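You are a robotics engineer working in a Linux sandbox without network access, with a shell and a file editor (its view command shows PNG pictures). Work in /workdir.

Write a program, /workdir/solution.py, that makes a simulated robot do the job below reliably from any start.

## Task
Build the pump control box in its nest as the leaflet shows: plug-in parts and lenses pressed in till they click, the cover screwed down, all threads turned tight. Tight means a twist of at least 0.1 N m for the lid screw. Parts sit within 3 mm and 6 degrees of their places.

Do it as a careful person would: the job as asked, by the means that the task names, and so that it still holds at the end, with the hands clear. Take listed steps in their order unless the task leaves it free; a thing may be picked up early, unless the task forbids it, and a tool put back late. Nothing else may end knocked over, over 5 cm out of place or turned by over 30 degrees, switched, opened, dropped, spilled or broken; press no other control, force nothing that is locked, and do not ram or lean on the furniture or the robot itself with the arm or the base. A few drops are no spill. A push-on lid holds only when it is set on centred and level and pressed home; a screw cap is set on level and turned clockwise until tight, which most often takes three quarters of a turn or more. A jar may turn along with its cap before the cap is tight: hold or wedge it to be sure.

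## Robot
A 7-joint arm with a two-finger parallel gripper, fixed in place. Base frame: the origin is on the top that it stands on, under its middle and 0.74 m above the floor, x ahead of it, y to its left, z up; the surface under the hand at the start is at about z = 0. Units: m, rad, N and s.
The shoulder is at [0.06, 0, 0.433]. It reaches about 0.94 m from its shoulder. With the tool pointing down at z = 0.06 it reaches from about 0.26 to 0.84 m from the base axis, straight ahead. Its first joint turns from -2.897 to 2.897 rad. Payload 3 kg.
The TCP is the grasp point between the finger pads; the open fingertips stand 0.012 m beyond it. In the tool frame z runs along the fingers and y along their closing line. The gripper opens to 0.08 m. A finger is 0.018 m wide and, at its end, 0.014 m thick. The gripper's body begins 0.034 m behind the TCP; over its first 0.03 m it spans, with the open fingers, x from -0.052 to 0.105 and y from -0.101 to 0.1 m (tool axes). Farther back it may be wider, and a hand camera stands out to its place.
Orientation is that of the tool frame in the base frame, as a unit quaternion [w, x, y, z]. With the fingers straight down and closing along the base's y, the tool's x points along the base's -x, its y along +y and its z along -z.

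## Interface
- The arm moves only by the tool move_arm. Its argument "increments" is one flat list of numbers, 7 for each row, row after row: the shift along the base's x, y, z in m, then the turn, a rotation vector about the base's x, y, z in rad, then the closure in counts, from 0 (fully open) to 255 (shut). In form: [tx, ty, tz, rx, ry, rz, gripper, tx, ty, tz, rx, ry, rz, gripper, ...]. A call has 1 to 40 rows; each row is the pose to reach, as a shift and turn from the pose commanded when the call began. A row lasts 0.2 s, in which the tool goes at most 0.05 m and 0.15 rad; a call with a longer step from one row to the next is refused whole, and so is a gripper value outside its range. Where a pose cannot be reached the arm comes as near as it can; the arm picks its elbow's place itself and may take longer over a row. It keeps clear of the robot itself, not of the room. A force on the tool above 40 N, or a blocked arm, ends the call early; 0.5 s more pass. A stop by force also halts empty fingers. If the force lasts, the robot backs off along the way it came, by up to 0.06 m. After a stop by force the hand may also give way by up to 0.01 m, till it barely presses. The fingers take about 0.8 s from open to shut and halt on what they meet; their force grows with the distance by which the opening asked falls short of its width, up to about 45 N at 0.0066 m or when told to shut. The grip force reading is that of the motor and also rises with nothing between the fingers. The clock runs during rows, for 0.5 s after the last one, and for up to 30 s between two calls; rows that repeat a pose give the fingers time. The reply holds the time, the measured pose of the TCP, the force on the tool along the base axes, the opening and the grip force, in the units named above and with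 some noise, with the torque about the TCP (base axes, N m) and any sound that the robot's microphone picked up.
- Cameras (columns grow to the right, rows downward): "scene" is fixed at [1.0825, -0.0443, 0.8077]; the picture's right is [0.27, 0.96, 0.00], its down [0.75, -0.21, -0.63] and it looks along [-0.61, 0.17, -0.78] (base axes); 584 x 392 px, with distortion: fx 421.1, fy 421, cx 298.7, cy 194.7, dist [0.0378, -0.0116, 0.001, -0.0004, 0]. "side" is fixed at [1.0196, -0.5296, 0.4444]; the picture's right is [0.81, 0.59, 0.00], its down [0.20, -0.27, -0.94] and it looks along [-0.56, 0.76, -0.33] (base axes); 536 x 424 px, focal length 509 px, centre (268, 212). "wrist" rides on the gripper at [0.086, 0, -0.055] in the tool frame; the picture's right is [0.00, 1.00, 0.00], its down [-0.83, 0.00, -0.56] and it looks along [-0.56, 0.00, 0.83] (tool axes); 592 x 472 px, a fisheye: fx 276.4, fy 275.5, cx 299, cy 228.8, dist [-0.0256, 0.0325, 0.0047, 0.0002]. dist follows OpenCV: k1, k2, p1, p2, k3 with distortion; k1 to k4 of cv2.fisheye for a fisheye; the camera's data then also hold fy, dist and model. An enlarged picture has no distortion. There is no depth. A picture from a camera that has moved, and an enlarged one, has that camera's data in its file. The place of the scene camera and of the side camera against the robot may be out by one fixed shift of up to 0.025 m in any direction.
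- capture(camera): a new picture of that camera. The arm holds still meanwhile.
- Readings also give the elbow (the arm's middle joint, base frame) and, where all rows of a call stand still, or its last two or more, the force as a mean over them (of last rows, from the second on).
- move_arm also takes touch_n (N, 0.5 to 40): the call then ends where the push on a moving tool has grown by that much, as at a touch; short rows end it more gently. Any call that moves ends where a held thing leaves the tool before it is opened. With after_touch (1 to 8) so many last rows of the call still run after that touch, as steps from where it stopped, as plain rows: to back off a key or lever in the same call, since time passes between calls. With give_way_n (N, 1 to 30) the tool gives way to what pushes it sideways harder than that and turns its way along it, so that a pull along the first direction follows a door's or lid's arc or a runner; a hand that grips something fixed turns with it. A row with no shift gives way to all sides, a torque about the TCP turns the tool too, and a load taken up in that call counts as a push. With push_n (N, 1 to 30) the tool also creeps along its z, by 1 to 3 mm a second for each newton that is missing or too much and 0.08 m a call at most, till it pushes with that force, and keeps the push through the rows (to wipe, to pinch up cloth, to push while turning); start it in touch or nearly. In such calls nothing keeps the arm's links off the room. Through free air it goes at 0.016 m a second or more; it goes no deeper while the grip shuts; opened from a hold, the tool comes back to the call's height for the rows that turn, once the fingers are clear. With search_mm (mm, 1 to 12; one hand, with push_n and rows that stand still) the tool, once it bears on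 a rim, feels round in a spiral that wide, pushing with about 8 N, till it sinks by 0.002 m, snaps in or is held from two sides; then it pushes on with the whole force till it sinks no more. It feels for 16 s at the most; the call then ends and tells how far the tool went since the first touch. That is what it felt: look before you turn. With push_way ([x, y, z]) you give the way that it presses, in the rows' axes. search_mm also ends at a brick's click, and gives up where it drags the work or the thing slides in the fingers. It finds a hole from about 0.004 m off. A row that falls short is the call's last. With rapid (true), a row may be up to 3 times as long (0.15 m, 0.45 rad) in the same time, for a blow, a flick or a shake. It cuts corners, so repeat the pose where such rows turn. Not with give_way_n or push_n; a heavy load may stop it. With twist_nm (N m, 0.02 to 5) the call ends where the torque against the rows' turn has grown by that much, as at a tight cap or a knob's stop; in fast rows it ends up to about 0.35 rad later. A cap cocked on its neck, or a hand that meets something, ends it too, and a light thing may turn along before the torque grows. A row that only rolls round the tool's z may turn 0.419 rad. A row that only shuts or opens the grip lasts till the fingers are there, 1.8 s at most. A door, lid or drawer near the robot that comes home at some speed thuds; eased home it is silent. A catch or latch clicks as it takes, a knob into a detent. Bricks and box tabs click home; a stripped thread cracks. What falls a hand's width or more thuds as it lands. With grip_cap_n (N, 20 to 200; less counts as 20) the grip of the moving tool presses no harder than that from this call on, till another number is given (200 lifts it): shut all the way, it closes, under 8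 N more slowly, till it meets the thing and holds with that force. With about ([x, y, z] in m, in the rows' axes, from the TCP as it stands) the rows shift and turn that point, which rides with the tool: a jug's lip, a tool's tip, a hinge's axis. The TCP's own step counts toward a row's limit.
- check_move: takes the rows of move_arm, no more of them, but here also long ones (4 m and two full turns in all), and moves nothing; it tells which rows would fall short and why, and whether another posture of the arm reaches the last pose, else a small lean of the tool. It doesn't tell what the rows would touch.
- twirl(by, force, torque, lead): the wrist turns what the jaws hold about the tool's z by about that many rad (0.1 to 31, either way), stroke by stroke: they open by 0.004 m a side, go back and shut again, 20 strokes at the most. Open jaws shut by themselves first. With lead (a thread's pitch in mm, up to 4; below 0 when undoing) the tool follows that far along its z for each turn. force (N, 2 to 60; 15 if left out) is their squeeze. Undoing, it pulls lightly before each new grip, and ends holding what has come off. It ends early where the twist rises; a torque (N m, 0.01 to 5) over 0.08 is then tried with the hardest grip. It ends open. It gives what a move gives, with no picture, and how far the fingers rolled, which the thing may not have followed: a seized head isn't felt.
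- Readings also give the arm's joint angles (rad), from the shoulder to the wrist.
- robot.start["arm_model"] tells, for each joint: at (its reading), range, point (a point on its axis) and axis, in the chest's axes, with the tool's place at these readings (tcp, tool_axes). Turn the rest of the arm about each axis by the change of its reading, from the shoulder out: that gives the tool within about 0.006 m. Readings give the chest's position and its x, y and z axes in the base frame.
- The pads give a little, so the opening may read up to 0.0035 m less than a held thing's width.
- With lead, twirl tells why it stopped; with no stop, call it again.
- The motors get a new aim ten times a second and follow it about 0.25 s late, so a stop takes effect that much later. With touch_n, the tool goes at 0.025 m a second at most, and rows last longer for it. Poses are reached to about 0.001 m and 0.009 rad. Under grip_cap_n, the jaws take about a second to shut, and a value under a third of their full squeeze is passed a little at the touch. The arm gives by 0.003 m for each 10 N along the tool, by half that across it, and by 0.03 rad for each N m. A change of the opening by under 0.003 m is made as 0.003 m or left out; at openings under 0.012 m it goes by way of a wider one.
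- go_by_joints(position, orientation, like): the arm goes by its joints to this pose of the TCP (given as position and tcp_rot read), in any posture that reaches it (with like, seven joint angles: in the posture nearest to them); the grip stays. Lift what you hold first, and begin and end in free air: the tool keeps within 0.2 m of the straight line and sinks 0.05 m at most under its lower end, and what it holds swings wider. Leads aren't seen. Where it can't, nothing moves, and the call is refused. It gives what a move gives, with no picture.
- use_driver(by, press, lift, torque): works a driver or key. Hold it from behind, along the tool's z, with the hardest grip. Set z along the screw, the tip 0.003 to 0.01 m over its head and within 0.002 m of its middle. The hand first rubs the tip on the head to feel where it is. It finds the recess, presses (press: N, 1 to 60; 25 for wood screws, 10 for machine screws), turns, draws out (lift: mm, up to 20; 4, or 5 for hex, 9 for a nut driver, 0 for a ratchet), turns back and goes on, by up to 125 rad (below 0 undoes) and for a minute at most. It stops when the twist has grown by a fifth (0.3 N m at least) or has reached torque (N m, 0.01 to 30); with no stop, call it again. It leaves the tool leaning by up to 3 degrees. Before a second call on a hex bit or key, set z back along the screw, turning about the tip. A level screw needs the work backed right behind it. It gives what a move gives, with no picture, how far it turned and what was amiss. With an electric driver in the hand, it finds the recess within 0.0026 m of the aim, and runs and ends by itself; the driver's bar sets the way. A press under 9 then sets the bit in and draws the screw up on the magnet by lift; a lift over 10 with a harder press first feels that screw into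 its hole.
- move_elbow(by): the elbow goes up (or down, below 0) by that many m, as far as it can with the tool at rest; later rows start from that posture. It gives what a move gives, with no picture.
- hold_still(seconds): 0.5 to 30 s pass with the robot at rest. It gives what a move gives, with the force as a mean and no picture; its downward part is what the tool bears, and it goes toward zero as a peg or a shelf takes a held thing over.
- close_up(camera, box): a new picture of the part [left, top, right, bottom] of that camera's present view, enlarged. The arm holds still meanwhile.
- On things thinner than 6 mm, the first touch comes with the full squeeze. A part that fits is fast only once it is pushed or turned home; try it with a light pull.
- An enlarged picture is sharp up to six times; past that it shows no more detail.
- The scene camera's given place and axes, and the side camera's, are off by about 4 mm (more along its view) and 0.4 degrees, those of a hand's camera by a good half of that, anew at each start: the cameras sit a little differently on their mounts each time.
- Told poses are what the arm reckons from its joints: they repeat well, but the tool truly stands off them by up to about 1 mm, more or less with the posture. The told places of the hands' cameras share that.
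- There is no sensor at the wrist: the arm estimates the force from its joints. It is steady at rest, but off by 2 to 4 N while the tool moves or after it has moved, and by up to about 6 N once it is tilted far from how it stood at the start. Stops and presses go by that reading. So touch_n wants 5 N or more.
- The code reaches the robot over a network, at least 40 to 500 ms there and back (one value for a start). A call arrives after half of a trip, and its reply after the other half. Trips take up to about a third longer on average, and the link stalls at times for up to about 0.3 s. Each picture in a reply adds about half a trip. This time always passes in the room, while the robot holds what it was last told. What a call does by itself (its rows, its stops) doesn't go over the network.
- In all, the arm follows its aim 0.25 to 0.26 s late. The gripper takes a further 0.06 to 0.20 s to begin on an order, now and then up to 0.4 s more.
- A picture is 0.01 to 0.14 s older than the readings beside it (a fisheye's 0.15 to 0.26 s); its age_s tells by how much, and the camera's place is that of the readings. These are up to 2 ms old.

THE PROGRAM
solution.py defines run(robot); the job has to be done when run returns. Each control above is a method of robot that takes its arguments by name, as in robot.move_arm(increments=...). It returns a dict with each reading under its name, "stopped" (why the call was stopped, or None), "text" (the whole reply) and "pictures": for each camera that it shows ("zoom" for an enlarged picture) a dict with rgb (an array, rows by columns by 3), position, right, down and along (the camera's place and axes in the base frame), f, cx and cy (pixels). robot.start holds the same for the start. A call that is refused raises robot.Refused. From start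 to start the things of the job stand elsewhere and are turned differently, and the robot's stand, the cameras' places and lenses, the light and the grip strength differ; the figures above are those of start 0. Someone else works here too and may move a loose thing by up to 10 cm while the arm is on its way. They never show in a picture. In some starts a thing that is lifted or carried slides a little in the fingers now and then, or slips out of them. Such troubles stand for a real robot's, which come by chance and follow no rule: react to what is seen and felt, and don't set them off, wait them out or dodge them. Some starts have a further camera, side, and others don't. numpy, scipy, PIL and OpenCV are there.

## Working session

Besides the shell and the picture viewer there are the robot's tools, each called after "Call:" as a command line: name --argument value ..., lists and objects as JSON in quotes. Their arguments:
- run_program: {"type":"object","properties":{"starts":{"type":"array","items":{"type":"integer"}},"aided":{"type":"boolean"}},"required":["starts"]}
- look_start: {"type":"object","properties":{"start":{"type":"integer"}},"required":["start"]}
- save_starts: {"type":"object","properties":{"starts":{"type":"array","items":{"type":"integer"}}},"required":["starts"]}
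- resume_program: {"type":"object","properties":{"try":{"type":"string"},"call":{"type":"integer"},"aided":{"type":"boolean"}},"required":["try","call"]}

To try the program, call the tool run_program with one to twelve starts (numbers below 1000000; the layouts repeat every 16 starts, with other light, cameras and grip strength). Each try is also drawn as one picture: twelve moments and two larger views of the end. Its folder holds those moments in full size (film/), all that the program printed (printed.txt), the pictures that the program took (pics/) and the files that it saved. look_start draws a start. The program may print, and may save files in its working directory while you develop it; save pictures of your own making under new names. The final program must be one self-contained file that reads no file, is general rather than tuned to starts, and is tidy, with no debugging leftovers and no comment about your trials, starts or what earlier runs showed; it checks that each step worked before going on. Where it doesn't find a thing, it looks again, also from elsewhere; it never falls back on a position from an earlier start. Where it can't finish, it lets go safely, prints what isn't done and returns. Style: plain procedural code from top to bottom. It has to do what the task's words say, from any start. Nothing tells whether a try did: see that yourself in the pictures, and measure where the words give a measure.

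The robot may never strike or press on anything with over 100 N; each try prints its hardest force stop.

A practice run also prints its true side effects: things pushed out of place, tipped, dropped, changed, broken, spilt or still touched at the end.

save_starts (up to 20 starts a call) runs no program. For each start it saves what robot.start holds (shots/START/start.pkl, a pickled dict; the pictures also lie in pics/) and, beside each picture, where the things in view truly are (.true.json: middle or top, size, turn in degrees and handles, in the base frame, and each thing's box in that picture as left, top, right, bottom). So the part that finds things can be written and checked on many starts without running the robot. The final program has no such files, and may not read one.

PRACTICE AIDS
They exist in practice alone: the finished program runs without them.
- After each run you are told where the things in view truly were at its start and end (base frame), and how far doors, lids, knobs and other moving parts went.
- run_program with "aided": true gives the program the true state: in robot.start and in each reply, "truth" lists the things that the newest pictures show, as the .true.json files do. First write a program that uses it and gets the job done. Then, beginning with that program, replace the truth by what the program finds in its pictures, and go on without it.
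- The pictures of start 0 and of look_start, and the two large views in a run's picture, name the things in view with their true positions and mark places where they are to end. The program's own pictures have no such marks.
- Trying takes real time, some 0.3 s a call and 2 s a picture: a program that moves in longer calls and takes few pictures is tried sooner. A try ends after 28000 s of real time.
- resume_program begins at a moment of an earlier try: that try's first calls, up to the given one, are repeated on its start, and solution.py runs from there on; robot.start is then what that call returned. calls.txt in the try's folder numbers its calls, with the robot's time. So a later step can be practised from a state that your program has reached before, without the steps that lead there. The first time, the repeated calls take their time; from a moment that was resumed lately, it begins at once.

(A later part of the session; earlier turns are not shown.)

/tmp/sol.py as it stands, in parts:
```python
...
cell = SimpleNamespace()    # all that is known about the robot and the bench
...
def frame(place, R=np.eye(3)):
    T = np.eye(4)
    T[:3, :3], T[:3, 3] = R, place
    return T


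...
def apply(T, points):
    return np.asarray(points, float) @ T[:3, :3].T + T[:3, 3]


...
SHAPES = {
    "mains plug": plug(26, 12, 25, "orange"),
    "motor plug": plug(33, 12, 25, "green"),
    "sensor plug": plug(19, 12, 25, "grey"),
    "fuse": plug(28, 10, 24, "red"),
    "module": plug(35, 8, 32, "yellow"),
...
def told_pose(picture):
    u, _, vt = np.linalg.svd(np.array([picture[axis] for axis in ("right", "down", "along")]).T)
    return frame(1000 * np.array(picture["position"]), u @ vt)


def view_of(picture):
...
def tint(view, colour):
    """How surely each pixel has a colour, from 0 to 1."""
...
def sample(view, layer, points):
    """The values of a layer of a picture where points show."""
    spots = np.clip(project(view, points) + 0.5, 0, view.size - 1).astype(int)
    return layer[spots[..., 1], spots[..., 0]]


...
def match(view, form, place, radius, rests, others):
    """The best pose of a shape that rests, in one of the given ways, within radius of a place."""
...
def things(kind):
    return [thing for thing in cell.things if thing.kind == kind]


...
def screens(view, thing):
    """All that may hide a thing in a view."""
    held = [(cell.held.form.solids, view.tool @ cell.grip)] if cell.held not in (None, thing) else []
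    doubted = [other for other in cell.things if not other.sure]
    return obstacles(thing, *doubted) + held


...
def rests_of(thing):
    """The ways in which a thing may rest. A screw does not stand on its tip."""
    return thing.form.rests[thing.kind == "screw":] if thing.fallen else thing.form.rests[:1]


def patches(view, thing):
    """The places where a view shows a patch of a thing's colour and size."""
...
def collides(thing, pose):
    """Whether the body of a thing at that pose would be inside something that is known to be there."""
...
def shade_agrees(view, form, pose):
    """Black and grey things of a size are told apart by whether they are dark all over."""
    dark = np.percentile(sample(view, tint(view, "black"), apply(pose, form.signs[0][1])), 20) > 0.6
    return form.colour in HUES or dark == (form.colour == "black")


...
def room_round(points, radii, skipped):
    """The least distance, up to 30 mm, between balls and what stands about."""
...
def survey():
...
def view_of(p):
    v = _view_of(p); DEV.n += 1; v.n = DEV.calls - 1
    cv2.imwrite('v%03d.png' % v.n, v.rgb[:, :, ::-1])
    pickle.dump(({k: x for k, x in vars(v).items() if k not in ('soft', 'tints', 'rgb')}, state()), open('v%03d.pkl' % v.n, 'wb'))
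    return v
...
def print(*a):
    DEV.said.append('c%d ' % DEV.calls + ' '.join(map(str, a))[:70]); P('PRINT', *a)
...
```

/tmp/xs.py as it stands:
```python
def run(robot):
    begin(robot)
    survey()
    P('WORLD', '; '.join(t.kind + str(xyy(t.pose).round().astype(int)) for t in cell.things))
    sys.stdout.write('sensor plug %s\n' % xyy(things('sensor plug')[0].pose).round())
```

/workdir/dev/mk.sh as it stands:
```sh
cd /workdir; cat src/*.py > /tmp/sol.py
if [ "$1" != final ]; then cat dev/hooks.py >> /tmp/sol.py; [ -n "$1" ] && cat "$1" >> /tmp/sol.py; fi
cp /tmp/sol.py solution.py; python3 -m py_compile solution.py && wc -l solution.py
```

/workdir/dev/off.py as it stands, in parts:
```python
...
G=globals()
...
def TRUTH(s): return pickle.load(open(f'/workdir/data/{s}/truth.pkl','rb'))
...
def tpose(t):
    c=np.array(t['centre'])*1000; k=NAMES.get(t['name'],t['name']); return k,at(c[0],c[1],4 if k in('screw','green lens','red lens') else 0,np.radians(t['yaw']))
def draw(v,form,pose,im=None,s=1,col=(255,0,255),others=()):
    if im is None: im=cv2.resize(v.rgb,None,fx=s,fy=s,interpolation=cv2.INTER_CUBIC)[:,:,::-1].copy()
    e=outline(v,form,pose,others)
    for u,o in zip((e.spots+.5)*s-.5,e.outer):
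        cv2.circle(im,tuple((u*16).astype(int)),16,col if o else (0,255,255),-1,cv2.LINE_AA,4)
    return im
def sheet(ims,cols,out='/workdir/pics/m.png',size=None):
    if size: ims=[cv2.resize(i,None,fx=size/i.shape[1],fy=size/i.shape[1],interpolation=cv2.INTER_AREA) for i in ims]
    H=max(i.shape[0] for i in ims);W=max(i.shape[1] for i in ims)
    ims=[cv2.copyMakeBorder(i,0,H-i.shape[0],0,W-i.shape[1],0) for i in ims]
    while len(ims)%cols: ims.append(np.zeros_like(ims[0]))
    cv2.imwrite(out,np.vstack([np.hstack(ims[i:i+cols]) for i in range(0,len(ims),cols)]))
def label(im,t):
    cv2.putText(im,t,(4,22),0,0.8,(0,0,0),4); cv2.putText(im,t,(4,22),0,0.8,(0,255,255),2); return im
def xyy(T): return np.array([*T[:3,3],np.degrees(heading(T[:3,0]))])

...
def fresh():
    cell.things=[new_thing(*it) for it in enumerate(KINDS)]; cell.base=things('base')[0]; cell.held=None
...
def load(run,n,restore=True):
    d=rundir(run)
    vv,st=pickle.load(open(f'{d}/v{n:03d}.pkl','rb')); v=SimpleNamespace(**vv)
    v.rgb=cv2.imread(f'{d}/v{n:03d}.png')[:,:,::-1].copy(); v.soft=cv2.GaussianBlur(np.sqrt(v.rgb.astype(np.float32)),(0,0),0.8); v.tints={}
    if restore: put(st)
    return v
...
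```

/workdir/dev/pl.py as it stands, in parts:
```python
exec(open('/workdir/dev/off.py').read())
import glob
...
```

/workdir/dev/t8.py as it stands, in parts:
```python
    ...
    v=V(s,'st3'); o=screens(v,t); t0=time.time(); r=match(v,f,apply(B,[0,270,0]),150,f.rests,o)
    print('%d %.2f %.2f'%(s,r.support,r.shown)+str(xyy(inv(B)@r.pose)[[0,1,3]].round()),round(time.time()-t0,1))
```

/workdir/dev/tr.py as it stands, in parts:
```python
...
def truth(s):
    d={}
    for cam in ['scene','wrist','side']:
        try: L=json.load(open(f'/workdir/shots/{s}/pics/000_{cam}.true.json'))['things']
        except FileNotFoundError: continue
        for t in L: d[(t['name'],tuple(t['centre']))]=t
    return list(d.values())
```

View /workdir/runs/051_start135/pics/000_scene.png

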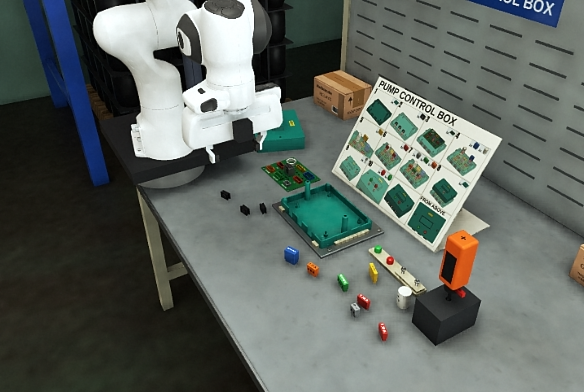

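```bash
cd /workdir; cat dev/off.py; head -c 1500 runs/051_start135/pics/008_zoom.json; echo; head -70 runs/051_start135/calls.txt | cut -c1-200; ls runs/051_start135/pics | grep png | head -30; cat dev/hooks.py
```

```text
import sys,glob,pickle,time,os
G=globals()
for f in sorted(glob.glob('/workdir/src/[a-z]_*.py')): exec(compile(open(f).read(),f,'exec'),G)
np.set_printoptions(precision=2,suppress=True,linewidth=170)
cell.mount=frame((86, 0, -55), np.array([[0, 1, 0], [-0.8269, 0, -0.5624], [-0.5624, 0, 0.8269]]).T); cell.eye=np.eye(4); cell.shoulder=np.array([60.,0,433])
def V(s,n):
    v=pickle.load(open(f'/workdir/data/{s}/{n}.pkl' if not n.startswith('/') else n,'rb')); v.pose=v.told@cell.eye; v.soft=cv2.GaussianBlur(np.sqrt(v.rgb.astype(np.float32)),(0,0),0.8); v.tints={}; v.name=n; return v
def TRUTH(s): return pickle.load(open(f'/workdir/data/{s}/truth.pkl','rb'))
NAMES={'cable grommet':'grommet','control board':'board','control box cover':'cover','fuse carrier':'fuse','motor relay':'relay','program module':'module','plug-in capacitor':'capacitor','green lamp lens':'green lens','red lamp lens':'red lens','lid screw':'screw'}
def tpose(t):
    c=np.array(t['centre'])*1000; k=NAMES.get(t['name'],t['name']); return k,at(c[0],c[1],4 if k in('screw','green lens','red lens') else 0,np.radians(t['yaw']))
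def draw(v,form,pose,im=None,s=1,col=(255,0,255),others=()):
    if im is None: im=cv2.resize(v.rgb,None,fx=s,fy=s,interpolation=cv2.INTER_CUBIC)[:,:,::-1].copy()
    e=outline(v,form,pose,others)
    for u,o in zip((e.spots+.5)*s-.5,e.outer):
        cv2.circle(im,tuple((u*16).astype(int)),16,col if o else (0,255,255),-1,cv2.LINE_AA,4)
    return im
def sheet(ims,cols,out='/workdir/pics/m.png',size=None):
    if size: ims=[cv2.resize(i,None,fx=size/i.shape[1],fy=size/i.shape[1],interpolation=cv2.INTER_AREA) for i in ims]
    H=max(i.shape[0] for i in ims);W=max(i.shape[1] for i in ims)
    ims=[cv2.copyMakeBorder(i,0,H-i.shape[0],0,W-i.shape[1],0) for i in ims]
    while len(ims)%cols: ims.append(np.zeros_like(ims[0]))
    cv2.imwrite(out,np.vstack([np.hstack(ims[i:i+cols]) for i in range(0,len(ims),cols)]))
def label(im,t):
    cv2.putText(im,t,(4,22),0,0.8,(0,0,0),4); cv2.putText(im,t,(4,22),0,0.8,(0,255,255),2); return im
def xyy(T): return np.array([*T[:3,3],np.degrees(heading(T[:3,0]))])

def balance(s):
    flat=V(s,'sw2').rgb.reshape(-1,3).astype(float); plain=flat[(flat.min(1)>0.65*flat.max(1))&(flat.max(1)>50)&(flat.max(1)<245)]
    cell.grey=np.median(plain/plain[:,1:2],0)
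def ortho(v,F,x0,x1,y0,y1,res,step=10):
    a,b=np.meshgrid(np.arange(x0,x1,res),np.arange(y1,y0,-res)); uv=project(v,apply(F,np.stack([a,b,0*a],-1))).astype(np.float32)
    im=cv2.remap(v.rgb,uv,None,cv2.INTER_CUBIC)[:,:,::-1].copy()
    for x in range(-2000,2000,step):
        if x0<x<x1:
            cv2.putText(im,str(x),(int((x-x0)/res)-12,12),0,0.35,(0,255,255),1) if x%(2*step)==0 else 0
            for y in range(-2000,2000,step):
                if y0<y<y1:
                    cv2.circle(im,(int(round((x-x0)/res)),int(round((y1-y)/res))),1,(255,0,255),-1)
                    if x-step<=x0 and y%(2*step)==0: cv2.putText(im,str(y),(0,int((y1-y)/res)+4),0,0.35,(0,255,255),1)
    return im
def tune(build,p,steps,cases,rounds=3,slack=(3,3,0,0,0,3),reaches=(1.5,.8,.8)):
    # cases: list of (start,[views],pose,eye)
    p=dict(p)
    def val(p,upd=False):
        f=build(**p); o=[]
        for c in cases:
            cell.eye,cell.grey=c['eye'],c['grey']; r=fit(c['views'],f,c['pose'],slack,reaches,c.get('others',())); o.append(r.support)
            if upd: c['pose']=r.pose
        return np.mean(o)
    val(p,True); best=val(p,True); print('start',round(best,4))
    for k in range(rounds):
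        for n,h in steps.items():
            h=h/2**k
            for it in range(5):
                a,b=val({**p,n:p[n]-h}),val({**p,n:p[n]+h})
                if max(a,b)<=best: break
                p[n]+=h if b>a else -h; val(p,True); best=val(p)
        print(round(best,4),{n:round(v,2) for n,v in p.items()})
    return p
def case(s,names,pose):
    EY=pickle.load(open('/workdir/dev/eyes.pkl','rb')); cell.eye=EY[s][0]; balance(s)
    return dict(views=[V(s,n) for n in names],pose=pose,eye=cell.eye,grey=cell.grey,s=s)
def fresh():
    cell.things=[new_thing(*it) for it in enumerate(KINDS)]; cell.base=things('base')[0]; cell.held=None
def drawall(v):
    im=None
    for t in cell.things:
        if t.sure and t is not cell.held: im=draw(v,t.form,t.pose,im,others=screens(v,t))
    return im if im is not None else v.rgb[:,:,::-1].copy()

def rundir(run):
    run=str(run)
    if run.startswith('/'): return run
    a,_,b=run.partition('_')
    return sorted(glob.glob(f'/workdir/runs/{int(a):03d}_start'+(b or '*')))[0]
def load(run,n,restore=True):
    d=rundir(run)
    vv,st=pickle.load(open(f'{d}/v{n:03d}.pkl','rb')); v=SimpleNamespace(**vv)
    v.rgb=cv2.imread(f'{d}/v{n:03d}.png')[:,:,::-1].copy(); v.soft=cv2.GaussianBlur(np.sqrt(v.rgb.astype(np.float32)),(0,0),0.8); v.tints={}
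    if restore: put(st)
    return v
def put(st):
    for k,x in st.items():
        if k not in('things','held') and x is not None: setattr(cell,k,x)
    cell.things=[SimpleNamespace(**{**vars(new_thing(t['number'],t['kind'])),**t}) for t in st['things']]
    cell.held=None if st['held'] is None else cell.things[st['held']]
    if cell.things: cell.base=things('base')[0]
def known(v,s=1):
    im=cv2.resize(v.rgb,None,fx=s,fy=s,interpolation=cv2.INTER_CUBIC)[:,:,::-1].copy()
    for t in cell.things:
        if t.pose is not None: draw(v,t.form,v.tool@cell.grip if t is cell.held else t.pose,im,s,(255,0,255) if t.sure else (0,0,255))
    return label(im,'v%d'%v.n)
{"position": [0.4382, 0.1867, 0.3602], "right": [-0.9849, 0.1728, 0.0011], "down": [0.1435, 0.8151, 0.5612], "along": [0.0961, 0.5529, -0.8276], "f": 578.8, "cx": 302.1, "cy": 564.3, "age_s": 0.235}
1 1.4 s move_arm
2 3.4 s move_arm
3 4.5 s hold_still
4 4.6 s capture
5 7.9 s move_arm
6 9.0 s hold_still
7 9.1 s close_up
8 13.9 s move_arm
9 15.0 s hold_still
10 15.2 s close_up
11 20.2 s move_arm
12 24.0 s move_arm
13 25.1 s hold_still
14 25.2 s close_up
15 30.1 s move_arm
16 31.2 s hold_still
17 31.3 s capture
18 36.7 s move_arm
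19 37.8 s hold_still
20 37.9 s capture
21 40.9 s move_arm
22 42.1 s move_elbow
23 43.2 s hold_still
24 43.3 s capture
25 48.6 s move_arm
26 50.0 s move_arm
27 51.1 s hold_still
28 51.2 s capture
29 53.4 s move_arm
30 54.5 s hold_still
31 54.6 s close_up
32 62.8 s move_arm
33 64.0 s hold_still
34 64.0 s close_up
35 70.9 s move_arm
36 72.0 s hold_still
37 72.1 s close_up
38 80.7 s move_arm
39 82.5 s move_arm
40 83.6 s move_elbow
41 84.7 s hold_still
42 84.8 s close_up
43 92.1 s move_arm
44 93.2 s hold_still
45 93.3 s close_up
46 96.9 s move_arm
47 98.0 s hold_still
48 98.1 s close_up
49 101.3 s move_arm
50 102.3 s hold_still
51 102.5 s close_up
52 106.2 s move_arm
53 107.2 s hold_still
54 107.3 s close_up
55 111.0 s move_arm
56 112.3 s move_elbow
57 113.5 s hold_still
58 113.7 s close_up
59 117.3 s move_arm
60 118.9 s move_elbow
61 120.0 s hold_still
62 120.1 s close_up
63 123.3 s move_arm
64 124.4 s hold_still
65 124.5 s close_up
66 126.3 s move_arm
67 130.9 s move_arm
68 132.5 s move_arm
69 134.3 s move_arm
70 136.2 s move_arm
000_scene.png
000_side.png
000_wrist.png
004_wrist.png
008_zoom.png
012_zoom.png
017_zoom.png
021_wrist.png
025_wrist.png
030_wrist.png
035_wrist.png
039_zoom.png
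043_zoom.png
047_zoom.png
053_zoom.png
057_zoom.png
061_zoom.png
064_zoom.png
068_zoom.png
073_zoom.png
078_zoom.png
081_zoom.png
090_zoom.png
1047_zoom.png
104_zoom.png
1054_zoom.png
1064_zoom.png
108_zoom.png
1166_zoom.png
116_zoom.png


# ================================================================ development hooks
import pickle, time, sys, traceback, os
np.set_printoptions(precision=1, suppress=True, linewidth=200)
DEV = SimpleNamespace(n=0, t=0, calls=0, fits=[], t0=time.time())
def P(*a):
    with open('log.txt', 'a') as f: f.write(' '.join(map(str, ('%4.0f c%d' % (DEV.t, DEV.calls), *a))) + '\n')
def xyy(T): return np.array([*T[:3, 3], np.degrees(heading(T[:3, 0]))])
def six(T): return np.r_[T[:3, 3], np.degrees(rotvec(T[:3, :3]))]
_note = note
def note(r):
    DEV.t = r.get('t', DEV.t); DEV.calls += 1
    _note(r)
    if r.get('truth') and r.get('pictures'): DEV.truth = r['truth']
    with open('trace.txt', 'a') as f:
        who = [x.name for x in traceback.extract_stack()[-6:-1] if x.name not in ('g', 'send', '<module>')][-2:]
        lean = wrist_roll(cell.tool) if hasattr(cell, 'shoulder') else (0, np.zeros(3))
        f.write('c%d %.1f %s %s roll %.2f lean %s gap %.1f F %s q %s %s\n' % (DEV.calls, DEV.t, '/'.join(who), cell.tool[:3, 3], lean[0], np.degrees(lean[1][:2]), cell.gap, cell.force,
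                np.round(r.get('joint angles', []), 2).tolist(), ' '.join(l for l in str(r.get('text')).split('\n') if 'short' in l or 'reach' in l)[:300]))
    if 'fingers rolled' in r: P('   twirl', r['fingers rolled'], r.get('strokes'), cell.tool[:3, 3], cell.force)
    if r.get('stopped') or r.get('heard'): P('   >>', str(r.get('stopped'))[:150], r.get('heard') or '', cell.tool[:3, 3], 'gap %.1f' % cell.gap, cell.force)
    return r
def state():
    ix = lambda t: None if t is None else t.number
    return dict(things=[{k: v for k, v in vars(t).items() if k != 'form'} for t in getattr(cell, 'things', [])], held=ix(cell.held),
                **{k: getattr(cell, k, None) for k in ('shoulder', 'eye', 'grey', 'grip', 'width', 'opening', 'aim', 'mount', 'tool', 'gap')})
_view_of = view_of
def view_of(p):
    v = _view_of(p); DEV.n += 1; v.n = DEV.calls - 1
    cv2.imwrite('v%03d.png' % v.n, v.rgb[:, :, ::-1])
    pickle.dump(({k: x for k, x in vars(v).items() if k not in ('soft', 'tints', 'rgb')}, state()), open('v%03d.pkl' % v.n, 'wb'))
    return v
def wrapf(name, show):
    f = globals()[name]
    def g(*a, **k):
        t = time.process_time(); r = f(*a, **k); s = show(r, *a, **k)
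        if s is not None: P(name, s, '(%.1fs)' % (time.process_time() - t) if time.process_time() - t > 1.5 else '')
        return r
    globals()[name] = g
_fit = fit
def fit(views, form, pose, *a, **k):
    r = _fit(views, form, pose, *a, **k)
    who = sys._getframe(1); who = who.f_back if who.f_code.co_name == '<genexpr>' else who
    DEV.fits.append(r.support); DEV.best = max(DEV.fits[-3:])
    if who.f_code.co_name not in ('match', 'recheck', 'measure', 'see_in_seat', 'match_in_space', 'make_out', '<listcomp>'):
        P('   fit', who.f_code.co_name, [n for n in SHAPES if SHAPES[n] is form][0], 'v%d' % views[0].n, '%.2f/%.2f' % (r.support, r.shown), six(inv(pose) @ r.pose))
    return r
_scan = scan
def scan(v):
    t = time.process_time(); old = {x.number: (x.sure, x.pose) for x in cell.things}; _scan(v); o = []
    for x in cell.things:
        s, p = old[x.number]
        if s and not x.sure: o.append('LOST ' + x.kind)
        elif x.sure and (not s or norm((p - x.pose)[:3, 3]) > 3): o.append(('MOVED ' if s else '') + x.kind + str(xyy(x.pose).round().astype(int)) + ('' if posture(x.pose) == 0 or x.kind == 'leaflet' else ' P%d' % posture(x.pose)))
    if o or time.process_time() - t > 3: P('scan v%d' % v.n, '; '.join(o), '(%.1fs)' % (time.process_time() - t))
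wrapf('calibrate', lambda r, v: f'{len(v)} base {xyy(cell.base.pose)} eye {cell.eye[:3, 3]} {np.degrees(rotvec(cell.eye[:3, :3])).round(2).tolist()} mounts {np.array([(inv(w.tool) @ w.told)[:3, 3] for w in v[:3]]).ravel()}')
wrapf('choose_grip', lambda r, t, h, s: 'none' if r[0] is None else f'{t.kind} at {xyy(t.pose)} yaw {np.degrees(heading(-r[0].tool[:3, 0])):.0f} pitch {np.degrees(np.arcsin(r[0].tool[2, 0])):.0f} side {np.degrees(np.arcsin(r[0].tool[2, 1])):.0f} w {r[0].width:.0f} d {r[0].depth:.0f} open {r[0].opening:.0f} askew {r[0].rough} final {bool(r[1].host)} short {r[1].short} P{posture(t.pose)}>{posture(r[1].place)}')
wrapf('press', lambda r, f, **k: f'{f} {cell.tool[:3, 3]} F {cell.force}' if f > 4 else None)
_bear = bear
def bear(f, *a):
    n = DEV.calls; _bear(f, *a)
    if f > 6: P('bear', f, DEV.calls - n, cell.tool[:3, 3], 'F', cell.force)
wrapf('feel_in', lambda r, t, w: f'{r} proud {standing_proud(w):.1f}')
wrapf('take', lambda r, *a: f'gap {cell.gap:.1f}')
wrapf('press_with_fingertips', lambda r, *a: '%.1f' % r)
wrapf('see_in_seat', lambda r, t, s: f'v{DEV.calls - 1} {DEV.best:.2f} {six(inv(s) @ t.pose)}')
def truth_of(t):
    names = {'grommet': 'cable grommet', 'board': 'control board', 'cover': 'control box cover', 'fuse': 'fuse carrier', 'relay': 'motor relay', 'module': 'program module', 'capacitor': 'plug-in capacitor', 'green lens': 'green lamp lens', 'red lens': 'red lamp lens', 'screw': 'lid screw'}
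    return [np.round(1000 * np.array(x.get('centre', x.get('top'))), 1).tolist() for x in DEV.truth if x['name'] == names.get(t.kind, t.kind)]
DEV.truth = []
_make_out = make_out
def make_out(vs, t, p):
    pickle.dump((state(), [v.n for v in vs], t.number, p, truth_of(t)), open('m%03d.pkl' % (DEV.calls - 1), 'wb'))
    t0 = time.process_time(); _make_out(vs, t, p)
    s = _fit(vs, t.form, t.pose, (0.01,) * 6, (0.6,), screens(vs[0], t)) if t.sure else None
    P('make_out', t.kind, [v.n for v in vs], 'at', p.round(), *((middle_of(t), 'P%d tilt %.0f' % (posture(t.pose), np.degrees(norm(toppling(t, t.pose)))), '%.2f/%.2f' % (s.support, s.shown)) if t.sure else ('NONE',)), 'true', truth_of(t), '(%.0fs)' % (time.process_time() - t0))
wrapf('nudge_free', lambda r, t: f'{xyy(t.pose)}')
_check_grip = check_grip
def check_grip(v, t):
    g = cell.grip; DEV.fits = []; _check_grip(v, t); P('check_grip v%d kept %.2f slid %.2f' % (v.n, DEV.fits[0], max(DEV.fits[1:])), (cell.grip - g)[:3, 3], np.degrees(rotvec(cell.grip[:3, :3] @ g[:3, :3].T)))
_build_in = build_in
def build_in(kind, host, seat):
    pickle.dump(state(), open('s%03d.pkl' % (DEV.calls - 1), 'wb')); P('====', kind, 'real %.0f' % (time.time() - DEV.t0)); _build_in(kind, host, seat)
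_run = run
def run(robot):
    try: _run(robot)
    except Exception: traceback.print_exc(file=sys.stdout)
    P('END real %.0f' % (time.time() - DEV.t0))
    sys.stdout.write('real %.0f ' % (time.time() - DEV.t0) + ' | '.join(DEV.said)[-500:] + '\n')
DEV.said = []
def print(*a):
    DEV.said.append('c%d ' % DEV.calls + ' '.join(map(str, a))[:70]); P('PRINT', *a)
wrapf('untangle', lambda r: f'{np.round(cell.joints, 2).tolist()}')
```

```bash
cd /workdir; sh dev/mk.sh /tmp/xs.py
```

```text
1985 solution.py
```

Call:
run_program --starts '[135]'

```text
start 135: the program ran to its end; ended at 155 s after 83 calls; force stops 0; side effects: none; picture: runs/052_start135/film.png
truly, at the start (base frame, m): cable grommet middle [0.335, 0.146, 0.009], turned -10.0 degrees; cable grommet middle [0.318, 0.102, 0.009], turned 12.0 degrees; cable grommet middle [0.228, 0.086, 0.009], turned 21.0 degrees; control board middle [0.214, 0.299, 0.014], turned 2.0 degrees; control box cover middle [-0.01, 0.375, 0.029], turned -21.0 degrees; mains plug middle [0.604, 0.132, 0.013], turned 14.0 degrees; motor plug middle [0.673, 0.167, 0.013], turned -10.0 degrees; sensor plug middle [0.751, 0.143, 0.013], turned -2.0 degrees; fuse carrier middle [0.824, 0.158, 0.012], turned -21.0 degrees; fuse carrier middle [0.74, 0.173, 0.012], turned 11.0 degrees; motor relay middle [0.544, 0.112, 0.018], turned 24.0 degrees; program module middle [0.684, 0.24, 0.016], turned -19.0 degrees; plug-in capacitor middle [0.781, 0.247, 0.022], turned -32.0 degrees; green lamp lens middle [0.625, 0.3, 0.014], turned 0.0 degrees; red lamp lens middle [0.67, 0.3, 0.014], turned 0.0 degrees; lid screw middle [0.715, 0.3, 0.016], turned 0.0 degrees
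truly, at the end (base frame, m): cable grommet middle [0.335, 0.146, 0.009], turned -10.0 degrees; cable grommet middle [0.318, 0.102, 0.009], turned 12.0 degrees; cable grommet middle [0.228, 0.086, 0.009], turned 21.0 degrees; control board middle [0.214, 0.299, 0.014], turned 2.0 degrees; control box cover middle [-0.01, 0.375, 0.029], turned -21.0 degrees; mains plug middle [0.604, 0.132, 0.013], turned 14.0 degrees; motor plug middle [0.673, 0.167, 0.013], turned -10.0 degrees; sensor plug middle [0.751, 0.143, 0.013], turned -2.0 degrees; fuse carrier middle [0.824, 0.158, 0.012], turned -21.0 degrees; fuse carrier middle [0.74, 0.173, 0.012], turned 11.0 degrees; motor relay middle [0.544, 0.112, 0.018], turned 24.0 degrees; program module middle [0.684, 0.24, 0.016], turned -19.0 degrees; plug-in capacitor middle [0.781, 0.247, 0.022], turned -32.0 degrees; green lamp lens middle [0.625, 0.3, 0.014], turned 0.0 degrees; red lamp lens middle [0.67, 0.3, 0.014], turned 0.0 degrees; lid screw middle [0.715, 0.3, 0.016], turned 0.0 degrees
sensor plug [751. 145.   0.  -3.]
```

```bash
cd /workdir; cp /tmp/final_051.py solution.py; d=$(ls -d runs/052_*); echo $d; cat $d/log.txt | cut -c1-420
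```

```text
runs/052_start135
  25 c15    fit calibrate base v7 0.89/1.00 [ 0.2 -1.7  0.   0.   0.  -0.1]
  25 c15    fit calibrate base v7 0.67/1.00 [-0.2  1.7  0.   0.   0.  -0. ]
  25 c15 calibrate 3 base [450.4 266.6   0.   -0.1] eye [ 0.1 -1.4 -0.3] [0.04, -0.08, -0.05] mounts [ 84.8   0.4 -55.2  86.2   0.2 -55.4  85.8  -1.2 -55.5] 
  31 c18 scan v17 leaflet[479 488 135   2]; board[214 300   0   2]; strip[627 301   0   0]; green lens[627 301   4   0]; red lens[672 301   4   0]; screw[717 301   4   0]; screw[762 301   4   0] (2.3s)
  38 c21 scan v20 cover[ -9 378   0 -21] (0.4s)
  51 c29 scan v28 driver[864 286   0 180] (0.4s)
  54 c32 scan v31 module[685 242   0 -19]; fuse[741 174   0  11]; fuse[825 160   0 158]; capacitor[781 249   0   1] (5.6s)
  63 c35 scan v34  (3.9s)
  71 c38 scan v37 relay[545 114   0  24]; motor plug[675 169   0 170]; mains plug[ 605  134    0 -166] (3.0s)
  84 c43 scan v42 grommet[318 103   0  12]; grommet[336 147   0 170]; grommet[229  88   0  20] (2.5s)
 132 c70 scan v69 sensor plug[751 145   0  -3] (0.7s)
 155 c84    fit calibrate base v7 0.76/0.95 [-0.2 -0.2 -0.   0.   0.  -0. ]
 155 c84    fit calibrate base v7 0.55/0.95 [ 0.1  0.2 -0.   0.   0.   0. ]
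 155 c84 calibrate 7 base [450.2 266.4  -0.   -0.1] eye [-0.  -0.6  0.2] [0.19, -0.05, -0.05] mounts [ 84.8   0.4 -55.2  86.2   0.2 -55.4  85.8  -1.2 -55.5] 
 155 c84 WORLD cover[-10 377   0 -21]; base[450 266   0   0]; leaflet[479 488 135   2]; board[215 300   0   2]; driver[864 286   0 180]; strip[627 301   0   0]; relay[545 113   0  24]; module[685 242   0 -20]; motor plug[672 169   0 170]; mains plug[ 605  134    0 -166]; fuse[740 175   0  11]; fuse[824 160   0 158]; grommet[318 104   0  10]; grommet[336 147   0 170]; grommet[229  88   0  20]; capacitor[781 249   0   
```

```bash
cd /workdir; cat > /tmp/rp.py <<'E'
exec(open('/workdir/dev/off.py').read())
import json
v=load('52_135',69)
print([t.kind for t in cell.things if not t.sure])
sp=things('sensor plug')[0]
def pic(name,d='runs/051_start135/pics'):
    j=json.load(open(f'{d}/{name}.json')); j['rgb']=cv2.imread(f'{d}/{name}.png')[:,:,::-1].copy()
    cell.tool=told_pose(j)@inv(cell.mount); cell.gap=80
    return view_of(j)
ims=[]
for n in ('039_zoom','043_zoom','047_zoom','053_zoom','057_zoom','061_zoom','064_zoom','068_zoom'):
    w=pic(n); sp.sure=False; sp.pose=None
    others=screens(w,sp); im=w.rgb[:,:,::-1].copy()
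    for p in patches(w,sp):
        r=match(w,sp.form,p,6+sp.form.radius*0.5,rests_of(sp),others)
        print(n,p.round(),xyy(r.pose).round(),'%.2f %.2f'%(r.support,r.shown),shade_agrees(w,sp.form,r.pose),collides(sp,r.pose))
        if r.support>0.45: draw(w,sp.form,r.pose,im)
    ims.append(label(im,n))
sheet(ims,4,size=480)
E
python3 /tmp/rp.py
```

```text
['sensor plug']
039_zoom [751. 145.   0.] [752. 145.   0. 178.] 0.50 1.00 True False
043_zoom [650. 314.   0.] [ 646.  312.    0. -180.] 0.36 1.00 True False
043_zoom [731. 187.   0.] [733. 184.   0.  11.] 0.37 0.94 True False
047_zoom [601. 291.   0.] [618. 292.   0.   0.] 0.45 0.59 True True
047_zoom [594. 141.   0.] [602. 133.   0.  13.] 0.65 0.54 True True
053_zoom [115.  24.  -0.] [106.  36.  -0. 107.] 0.29 0.79 True False
061_zoom [326. 270.   0.] [340. 264.   0.  -0.] 0.54 0.68 True True
```

View /workdir/pics/m.png

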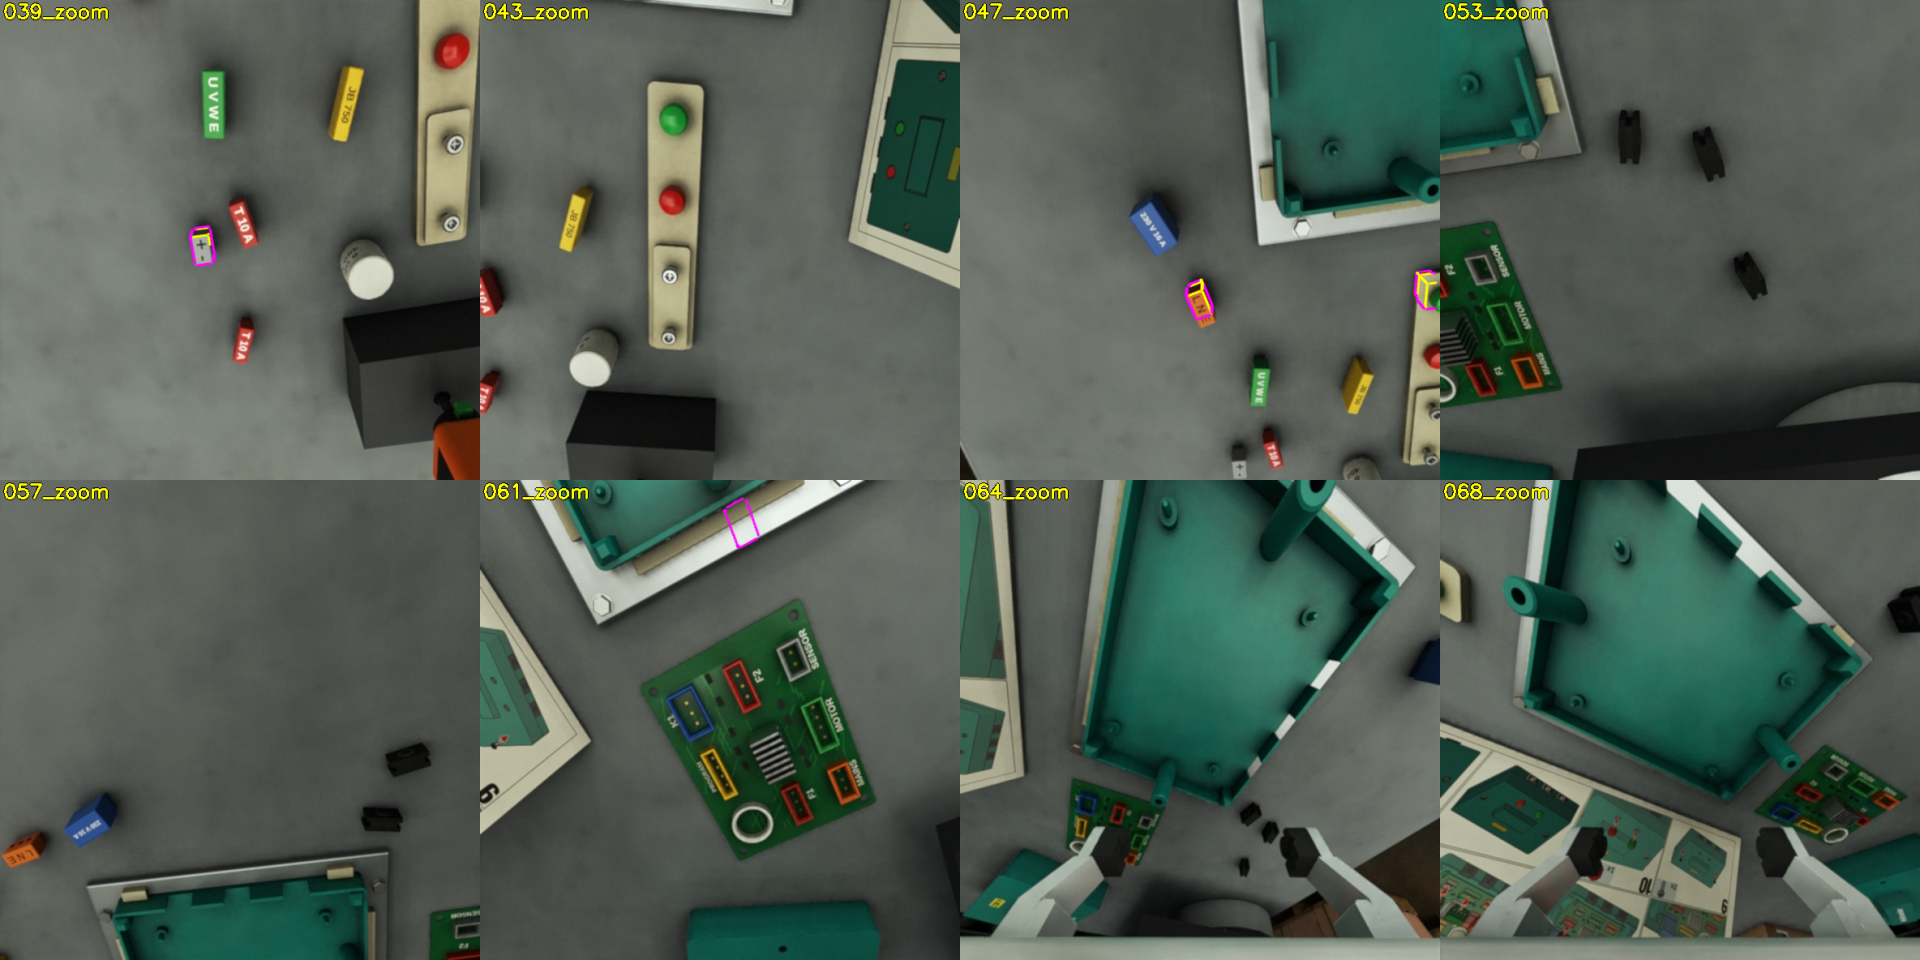

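```bash
cd /workdir; cat > dev/replay.py <<'E'
exec(open('/workdir/dev/off.py').read())
import json,re
def replay(d,show=None):
    names=sorted((f[:-5] for f in os.listdir(d+'/pics') if f.endswith('.json') and ('wrist' in f or 'zoom' in f)),key=lambda n:int(n.split('_')[0]))
    def raw(n):
        j=json.load(open(f'{d}/pics/{n}.json')); j['rgb']=cv2.imread(f'{d}/pics/{n}.png')[:,:,::-1].copy(); return j
    p0=raw(names.pop(0)); cell.eye=np.eye(4); cell.gap=80; cell.opening=80; cell.held=None
    cell.mount=frame((86, 0, -55), np.array([[0, 1, 0], [-0.8269, 0, -0.5624], [-0.5624, 0, 0.8269]]).T)
    cell.tool=cell.aim=told_pose(p0)@inv(cell.mount); cell.lens=view_of(p0)
    pixels = p0["rgb"].reshape(-1, 3).astype(float)
    plain = pixels[(pixels.min(1) > 0.65 * pixels.max(1)) & (pixels.max(1) > 50) & (pixels.max(1) < 245)]
    cell.grey = np.median(plain / plain[:, 1:2], 0); fresh()
    def nxt(*a):
        n=names.pop(0); j=raw(n); cell.tool=cell.aim=told_pose(j)@inv(cell.mount); v=view_of(j); v.name=n; v.n=int(n.split('_')[0]); return v
    G['capture']=G['enlarge']=nxt
    G['travel']=G['move']=lambda *a,**k:None
    return names
E
cat > /tmp/rp2.py <<'E'
exec(open('/workdir/dev/replay.py').read())
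names=replay('runs/051_start135')
_scan=scan
def scan(v):
    old={t.number for t in cell.things if t.sure}; _scan(v)
    print(v.name,[(t.kind,xyy(t.pose).round().tolist()) for t in cell.things if t.sure and t.number not in old])
_match=match
def match(view,form,*a):
    r=_match(view,form,*a)
    if form is SHAPES['sensor plug']: print('   cand',view.name,xyy(r.pose).round(),'%.2f %.2f'%(r.support,r.shown),collides(things('sensor plug')[0],r.pose))
    return r
survey()
print(xyy(things('sensor plug')[0].pose))
E
python3 /tmp/rp2.py; python3 - <<'E'
import json,os,numpy as np
d='/workdir/runs/051_start135/pics'
for n in sorted((f for f in os.listdir(d) if f.endswith('.json')),key=lambda n:int(n.split('_')[0]))[20:110]:
    j=json.load(open(d+'/'+n)); print(n[:-5],(1000*np.array(j['position'])).round().astype(int).tolist(),end=' | ')
E
```

```text
021_wrist [('leaflet', [479.0, 488.0, 135.0, 2.0]), ('board', [214.0, 300.0, 0.0, 2.0]), ('strip', [627.0, 301.0, 0.0, -0.0]), ('green lens', [627.0, 301.0, 4.0, -0.0]), ('red lens', [672.0, 301.0, 4.0, -0.0]), ('screw', [717.0, 301.0, 4.0, -0.0]), ('screw', [762.0, 301.0, 4.0, -0.0])]
025_wrist [('cover', [-9.0, 377.0, 0.0, -21.0])]
030_wrist []
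035_wrist [('driver', [864.0, 286.0, 0.0, 180.0])]
   cand 039_zoom [680. 167.   0. 167.] 0.58 1.00 False
   cand 039_zoom [664. 174.   0.  81.] 0.52 1.00 False
   cand 039_zoom [752. 145.   0. 178.] 0.55 1.00 False
039_zoom [('module', [685.0, 242.0, 0.0, 161.0]), ('fuse', [741.0, 174.0, 0.0, 11.0]), ('fuse', [825.0, 160.0, 0.0, 158.0]), ('capacitor', [781.0, 249.0, 0.0, -4.0])]
   cand 043_zoom [ 646.  312.    0. -180.] 0.37 1.00 False
   cand 043_zoom [733. 184.  -0.  11.] 0.37 0.94 False
043_zoom []
   cand 047_zoom [618. 292.   0.   0.] 0.46 0.59 True
   cand 047_zoom [604. 150.   0. 176.] 0.25 1.00 False
047_zoom [('relay', [545.0, 114.0, 0.0, 24.0]), ('motor plug', [675.0, 169.0, 0.0, 170.0]), ('mains plug', [605.0, 134.0, 0.0, -166.0])]
   cand 053_zoom [106.  36.   0. 107.] 0.29 0.79 False
053_zoom [('grommet', [318.0, 103.0, 0.0, 12.0]), ('grommet', [336.0, 147.0, 0.0, 170.0]), ('grommet', [229.0, 88.0, 0.0, 20.0])]
057_zoom []
   cand 061_zoom [336. 265.   0.  90.] 0.66 1.00 False
061_zoom [('sensor plug', [336.0, 265.0, 0.0, 90.0])]
[336.18 265.16   0.    89.95]
078_zoom [432, 290, 185] | 081_zoom [273, 160, 148] | 090_zoom [318, 193, 149] | 104_zoom [317, 191, 148] | 108_zoom [234, 87, 129] | 116_zoom [364, 193, 142] | 129_zoom [365, 192, 141] | 132_zoom [190, 76, 154] | 143_zoom [555, 194, 171] | 155_zoom [536, 192, 166] | 158_wrist [299, 305, 136] | 167_wrist [535, 276, 156] | 181_wrist [540, 271, 151] | 199_zoom [622, 149, 143] | 207_zoom [581, 310, 166] | 223_zoom [842, 228, 164] | 237_zoom [666, 28, 225] | 243_zoom [591, 153, 225] | 246_zoom [519, 136, 285] | 249_zoom [552, 9, 226] | 253_zoom [543, 9, 151] | 256_zoom [616, 49, 151] | 263_zoom [404, 222, 174] | 280_zoom [602, 270, 140] | 287_zoom [363, 311, 163] | 302_zoom [656, 158, 137] | 308_zoom [661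, 154, 225] | 312_zoom [763, 98, 226] | 316_zoom [838, 206, 286] | 321_zoom [723, 253, 225] | 327_zoom [824, 190, 136] | 333_zoom [817, 199, 225] | 339_zoom [722, 253, 225] | 342_zoom [640, 149, 285] | 345_zoom [762, 97, 226] | 350_zoom [803, 187, 152] | 357_zoom [816, 199, 226] | 362_zoom [722, 253, 226] | 366_zoom [641, 149, 285] | 369_zoom [762, 98, 225] | 373_zoom [637, 155, 122] | 379_zoom [661, 155, 226] | 382_zoom [762, 97, 226] | 386_zoom [837, 205, 285] | 392_zoom [722, 253, 225] | 395_zoom [677, 162, 152] | 402_zoom [662, 155, 226] | 405_zoom [762, 97, 226] | 409_zoom [838, 206, 286] | 414_zoom [722, 254, 225] | 420_zoom [843, 194, 123] | 426_zoom [817, 200, 225] | 431_zoom [722, 253, 226] | 434_zoom [641, 149, 285] | 437_zoom [762, 98, 226] | 442_zoom [780, 182, 161] | 449_zoom [817, 199, 225] | 454_zoom [722, 254, 225] | 457_zoom [641, 150, 285] | 460_zoom [762, 97, 226] | 464_zoom [622, 152, 102] | 470_zoom [662, 154, 225] | 473_zoom [762, 97, 225] | 477_zoom [837, 206, 286] | 482_zoom [722, 253, 226] | 486_zoom [656, 159, 136] | 492_zoom [662, 154, 226] | 496_zoom [763, 97, 226] | 500_zoom [838, 206, 285] | 505_zoom [722, 253, 225] | 511_zoom [824, 191, 136] | 518_zoom [582, 271, 158] | 537_zoom [779, 49, 96] | 551_zoom [551, 8, 225] | 554_zoom [666, 27, 225] | 559_zoom [589, 175, 286] | 562_zoom [536, 124, 226] | 566_zoom [589, 82, 166] | 573_zoom [365, 271, 194] | 586_zoom [230, 266, 124] | 589_zoom [255, 268, 225] | 592_zoom [336, 185, 225] | 595_zoom [438, 269, 286] | 599_zoom [391, 325, 225] | 602_zoom [316, 334, 225] | 606_zoom [208, 319, 225] | 609_zoom [207, 187, 286] | 612_zoom [334, 220, 225] | 617_zoom [519, 226, 226] | 620_zoom [513, 317, 226] | 
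```

```bash
cd /workdir; nproc; ls data | head -30; ls -d runs/04[6-9]_* runs/05[01]_* | tr '\n' ' '; cat > /tmp/rp3.py <<'E'
exec(open('/workdir/dev/replay.py').read())
cv2.setNumThreads(1)
d=sys.argv[1]; names=replay(d); out=[]
_match=match
def match(view,form,*a):
    r=_match(view,form,*a)
    kind=[k for k in SHAPES if SHAPES[k] is form][0]
    if form.radius<50 and r.support>0.4:
        t=things(kind)[0]; pts=apply(r.pose,form.signs[0][1])
        out.append(dict(run=d,view=view.name,kind=kind,pose=r.pose,support=r.support,shown=r.shown,collides=collides(t,r.pose),shade=shade_agrees(view,form,r.pose),
            room=room_round(apply(r.pose,form.skin),np.zeros(len(form.skin)),[o for o in cell.things if o.kind==kind or not o.sure]),tint=sample(view,tint(view,form.colour),pts).mean()))
    return r
try: survey(); ok=True
except Exception as e: ok=repr(e)
pickle.dump((out,ok,[(t.kind,t.pose) for t in cell.things]),open('/tmp/cand_%s.pkl'%os.path.basename(d),'wb'))
E
export OMP_NUM_THREADS=1 OPENBLAS_NUM_THREADS=1; time (ls -d runs/04[7-9]_* runs/05[01]_* | timeout 550 xargs -P $(nproc) -n1 python3 /tmp/rp3.py); ls /tmp/cand_* | wc -l
```

```text
2
0
1
10
11
12
13
14
15
2
3
4
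5
6
7
8
9
runs/046_start100 runs/046_start101 runs/046_start104 runs/046_start105 runs/046_start106 runs/046_start108 runs/046_start109 runs/046_start111 runs/046_start96 runs/046_start97 runs/046_start98 runs/046_start99 runs/047_start105 runs/048_start105 runs/049_start109 runs/050_start112 runs/050_start113 runs/050_start114 runs/050_start115 runs/050_start116 runs/050_start117 runs/050_start118 runs/050_start119 runs/050_start120 runs/050_start121 runs/050_start122 runs/050_start123 runs/051_start124 runs/051_start125 runs/051_start126 runs/051_start127 runs/051_start128 runs/051_start129 runs/051_start130 runs/051_start131 runs/051_start132 runs/051_start133 runs/051_start134 runs/051_start135 26Traceback (most recent call last):
  File "/tmp/rp3.py", line 3, in <module>
    d=sys.argv[1]; names=replay(d); out=[]
                         ~~~~~~^^^
  File "<string>", line 4, in replay
FileNotFoundError: [Errno 2] No such file or directory: 'runs/048_start105/pics'

real	8m33.475s
user	8m28.630s
sys	0m3.486s
```

```bash
cd /workdir; cat > /tmp/an.py <<'E'
exec(open('/workdir/dev/off.py').read())
rows=[]
for f in sorted(glob.glob('/tmp/cand_*.pkl')):
    out,ok,fin=pickle.load(open(f,'rb')); s=int(f.split('start')[1][:-4])
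    tr=[tpose(t) for t in TRUTH(s%16)]
    if ok is not True: print(f,ok)
    for k,p in fin:
        if p is not None and k in('sensor plug','capacitor','grommet','fuse','relay','module','motor plug','mains plug'):
            e=min(norm((p-T)[:2,3]) for kk,T in tr if kk==k) if any(kk==k for kk,T in tr) else -1
            if e>6 or e<0: print('OFF',f,k,round(e),xyy(p).round())
    for c in out:
        ds=[(norm((c['pose']-T)[:2,3]),kk) for kk,T in tr]
        c['true']=min([d for d,kk in ds if kk==c['kind']] or [99])<6; c['near']=min(ds); rows.append(c)
for k in sorted({c['kind'] for c in rows}):
    t=[c for c in rows if c['kind']==k and c['true'] and c['shown']>0.5]
    print(k,'true',len(t),'support',np.percentile([c['support'] for c in t],[0,10,50]),'tint',np.percentile([c['tint'] for c in t],[0,10,50]),'room',np.percentile([c['room'] for c in t],[0,10]))
    for c in rows:
        if c['kind']==k and not c['true'] and c['support']>0.5 and c['shown']>0.5 and c['shade'] and not c['collides']:
            print('    false',c['run'][5:],c['view'],xyy(c['pose']).round(),'%.2f room %.1f tint %.2f'%(c['support'],c['room'],c['tint']),c['near'][1],round(c['near'][0]))
E
python3 /tmp/an.py
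```

```text
Traceback (most recent call last):
  File "/tmp/an.py", line 5, in <module>
    tr=[tpose(t) for t in TRUTH(s%16)]
        ~~~~~^^^
  File "<string>", line 11, in tpose
IndexError: only integers, slices (`:`), ellipsis (`...`), numpy.newaxis (`None`) and integer or boolean arrays are valid indices
```

```bash
cd /workdir; python3 - <<'E'
import pickle
t=pickle.load(open('data/0/truth.pkl','rb')); print(type(t), str(t)[:700])
E
```

```text
<class 'tuple'> (array([[  1.,   0.,   0., 450.],
       [  0.,   1.,   0., 265.],
       [  0.,   0.,   1.,   0.],
       [  0.,   0.,   0.,   1.]]), [{'name': 'cable grommet', 'centre': [0.391, 0.08, 0.009], 'size': [0.026, 0.011, 0.018], 'yaw': -12.0, 'tilt': 0, 'foot_top_z': [0.0, 0.018]}, {'name': 'cable grommet', 'centre': [0.252, 0.163, 0.009], 'size': [0.026, 0.011, 0.018], 'yaw': 11.0, 'tilt': 0, 'foot_top_z': [0.0, 0.018]}, {'name': 'cable grommet', 'centre': [0.177, 0.058, 0.009], 'size': [0.026, 0.011, 0.018], 'yaw': 27.0, 'tilt': 0, 'foot_top_z': [0.0, 0.018]}, {'name': 'control board', 'centre': [0.207, 0.342, 0.014], 'size': [0.15, 0.114, 0.028], 'yaw': -4.0, 'tilt': 0, 'foot_top_z': [0.0, 0.
```

```bash
cd /workdir; sed -i 's/TRUTH(s%16)\]/TRUTH(s%16)[1]]/' /tmp/an.py; python3 /tmp/an.py
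```

```text
/tmp/cand_047_start105.pkl IndexError('pop from empty list')
/tmp/cand_049_start109.pkl IndexError('pop from empty list')
OFF /tmp/cand_051_start135.pkl sensor plug 432 [336. 265.   0.  90.]
capacitor true 24 support [0.66 0.75 0.82] tint [1. 1. 1.] room [15.05 17.86]
fuse true 72 support [0.65 0.74 0.79] tint [0.73 0.77 0.85] room [14.36 30.  ]
grommet true 143 support [0.57 0.71 0.78] tint [1. 1. 1.] room [19.21 24.97]
mains plug true 24 support [0.6  0.67 0.79] tint [0.92 1.   1.  ] room [15.14 22.35]
module true 27 support [0.54 0.71 0.87] tint [0.97 1.   1.  ] room [ 5.86 21.33]
motor plug true 27 support [0.46 0.62 0.72] tint [0.69 0.71 0.74] room [11.2  22.49]
relay true 24 support [0.61 0.69 0.8 ] tint [0.83 0.85 0.89] room [12.07 17.31]
sensor plug true 27 support [0.55 0.65 0.74] tint [1. 1. 1.] room [ 9.4  11.83]
    false 050_start114 037_zoom [623. 138.   0.  99.] 0.58 room 30.0 tint 0.94 module 17
    false 050_start114 041_zoom [ 617.  311.    0. -180.] 0.58 room -3.4 tint 0.75 green lens 13
    false 050_start119 038_zoom [679. 166.   0. 165.] 0.51 room 30.0 tint 0.24 motor plug 6
    false 050_start123 039_zoom [643. 261.   0.  20.] 0.71 room 14.4 tint 0.18 motor plug 8
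    false 051_start125 048_zoom [614. 289.   0.   0.] 0.52 room -3.2 tint 0.86 green lens 16
    false 051_start126 045_zoom [ 585. -146.    0.  135.] 0.55 room -3.2 tint 0.80 green lens 13
    false 051_start128 038_zoom [641. 250.   0. 114.] 0.53 room 23.2 tint 0.48 relay 17
    false 051_start130 039_zoom [622. 137.   0. 101.] 0.53 room 30.0 tint 0.90 module 16
    false 051_start135 039_zoom [680. 167.   0. 167.] 0.58 room 30.0 tint 0.29 motor plug 7
    false 051_start135 039_zoom [664. 174.   0.  81.] 0.52 room 30.0 tint 0.52 motor plug 11
    false 051_start135 061_zoom [336. 265.   0.  90.] 0.66 room -4.8 tint 1.00 grommet 119
```

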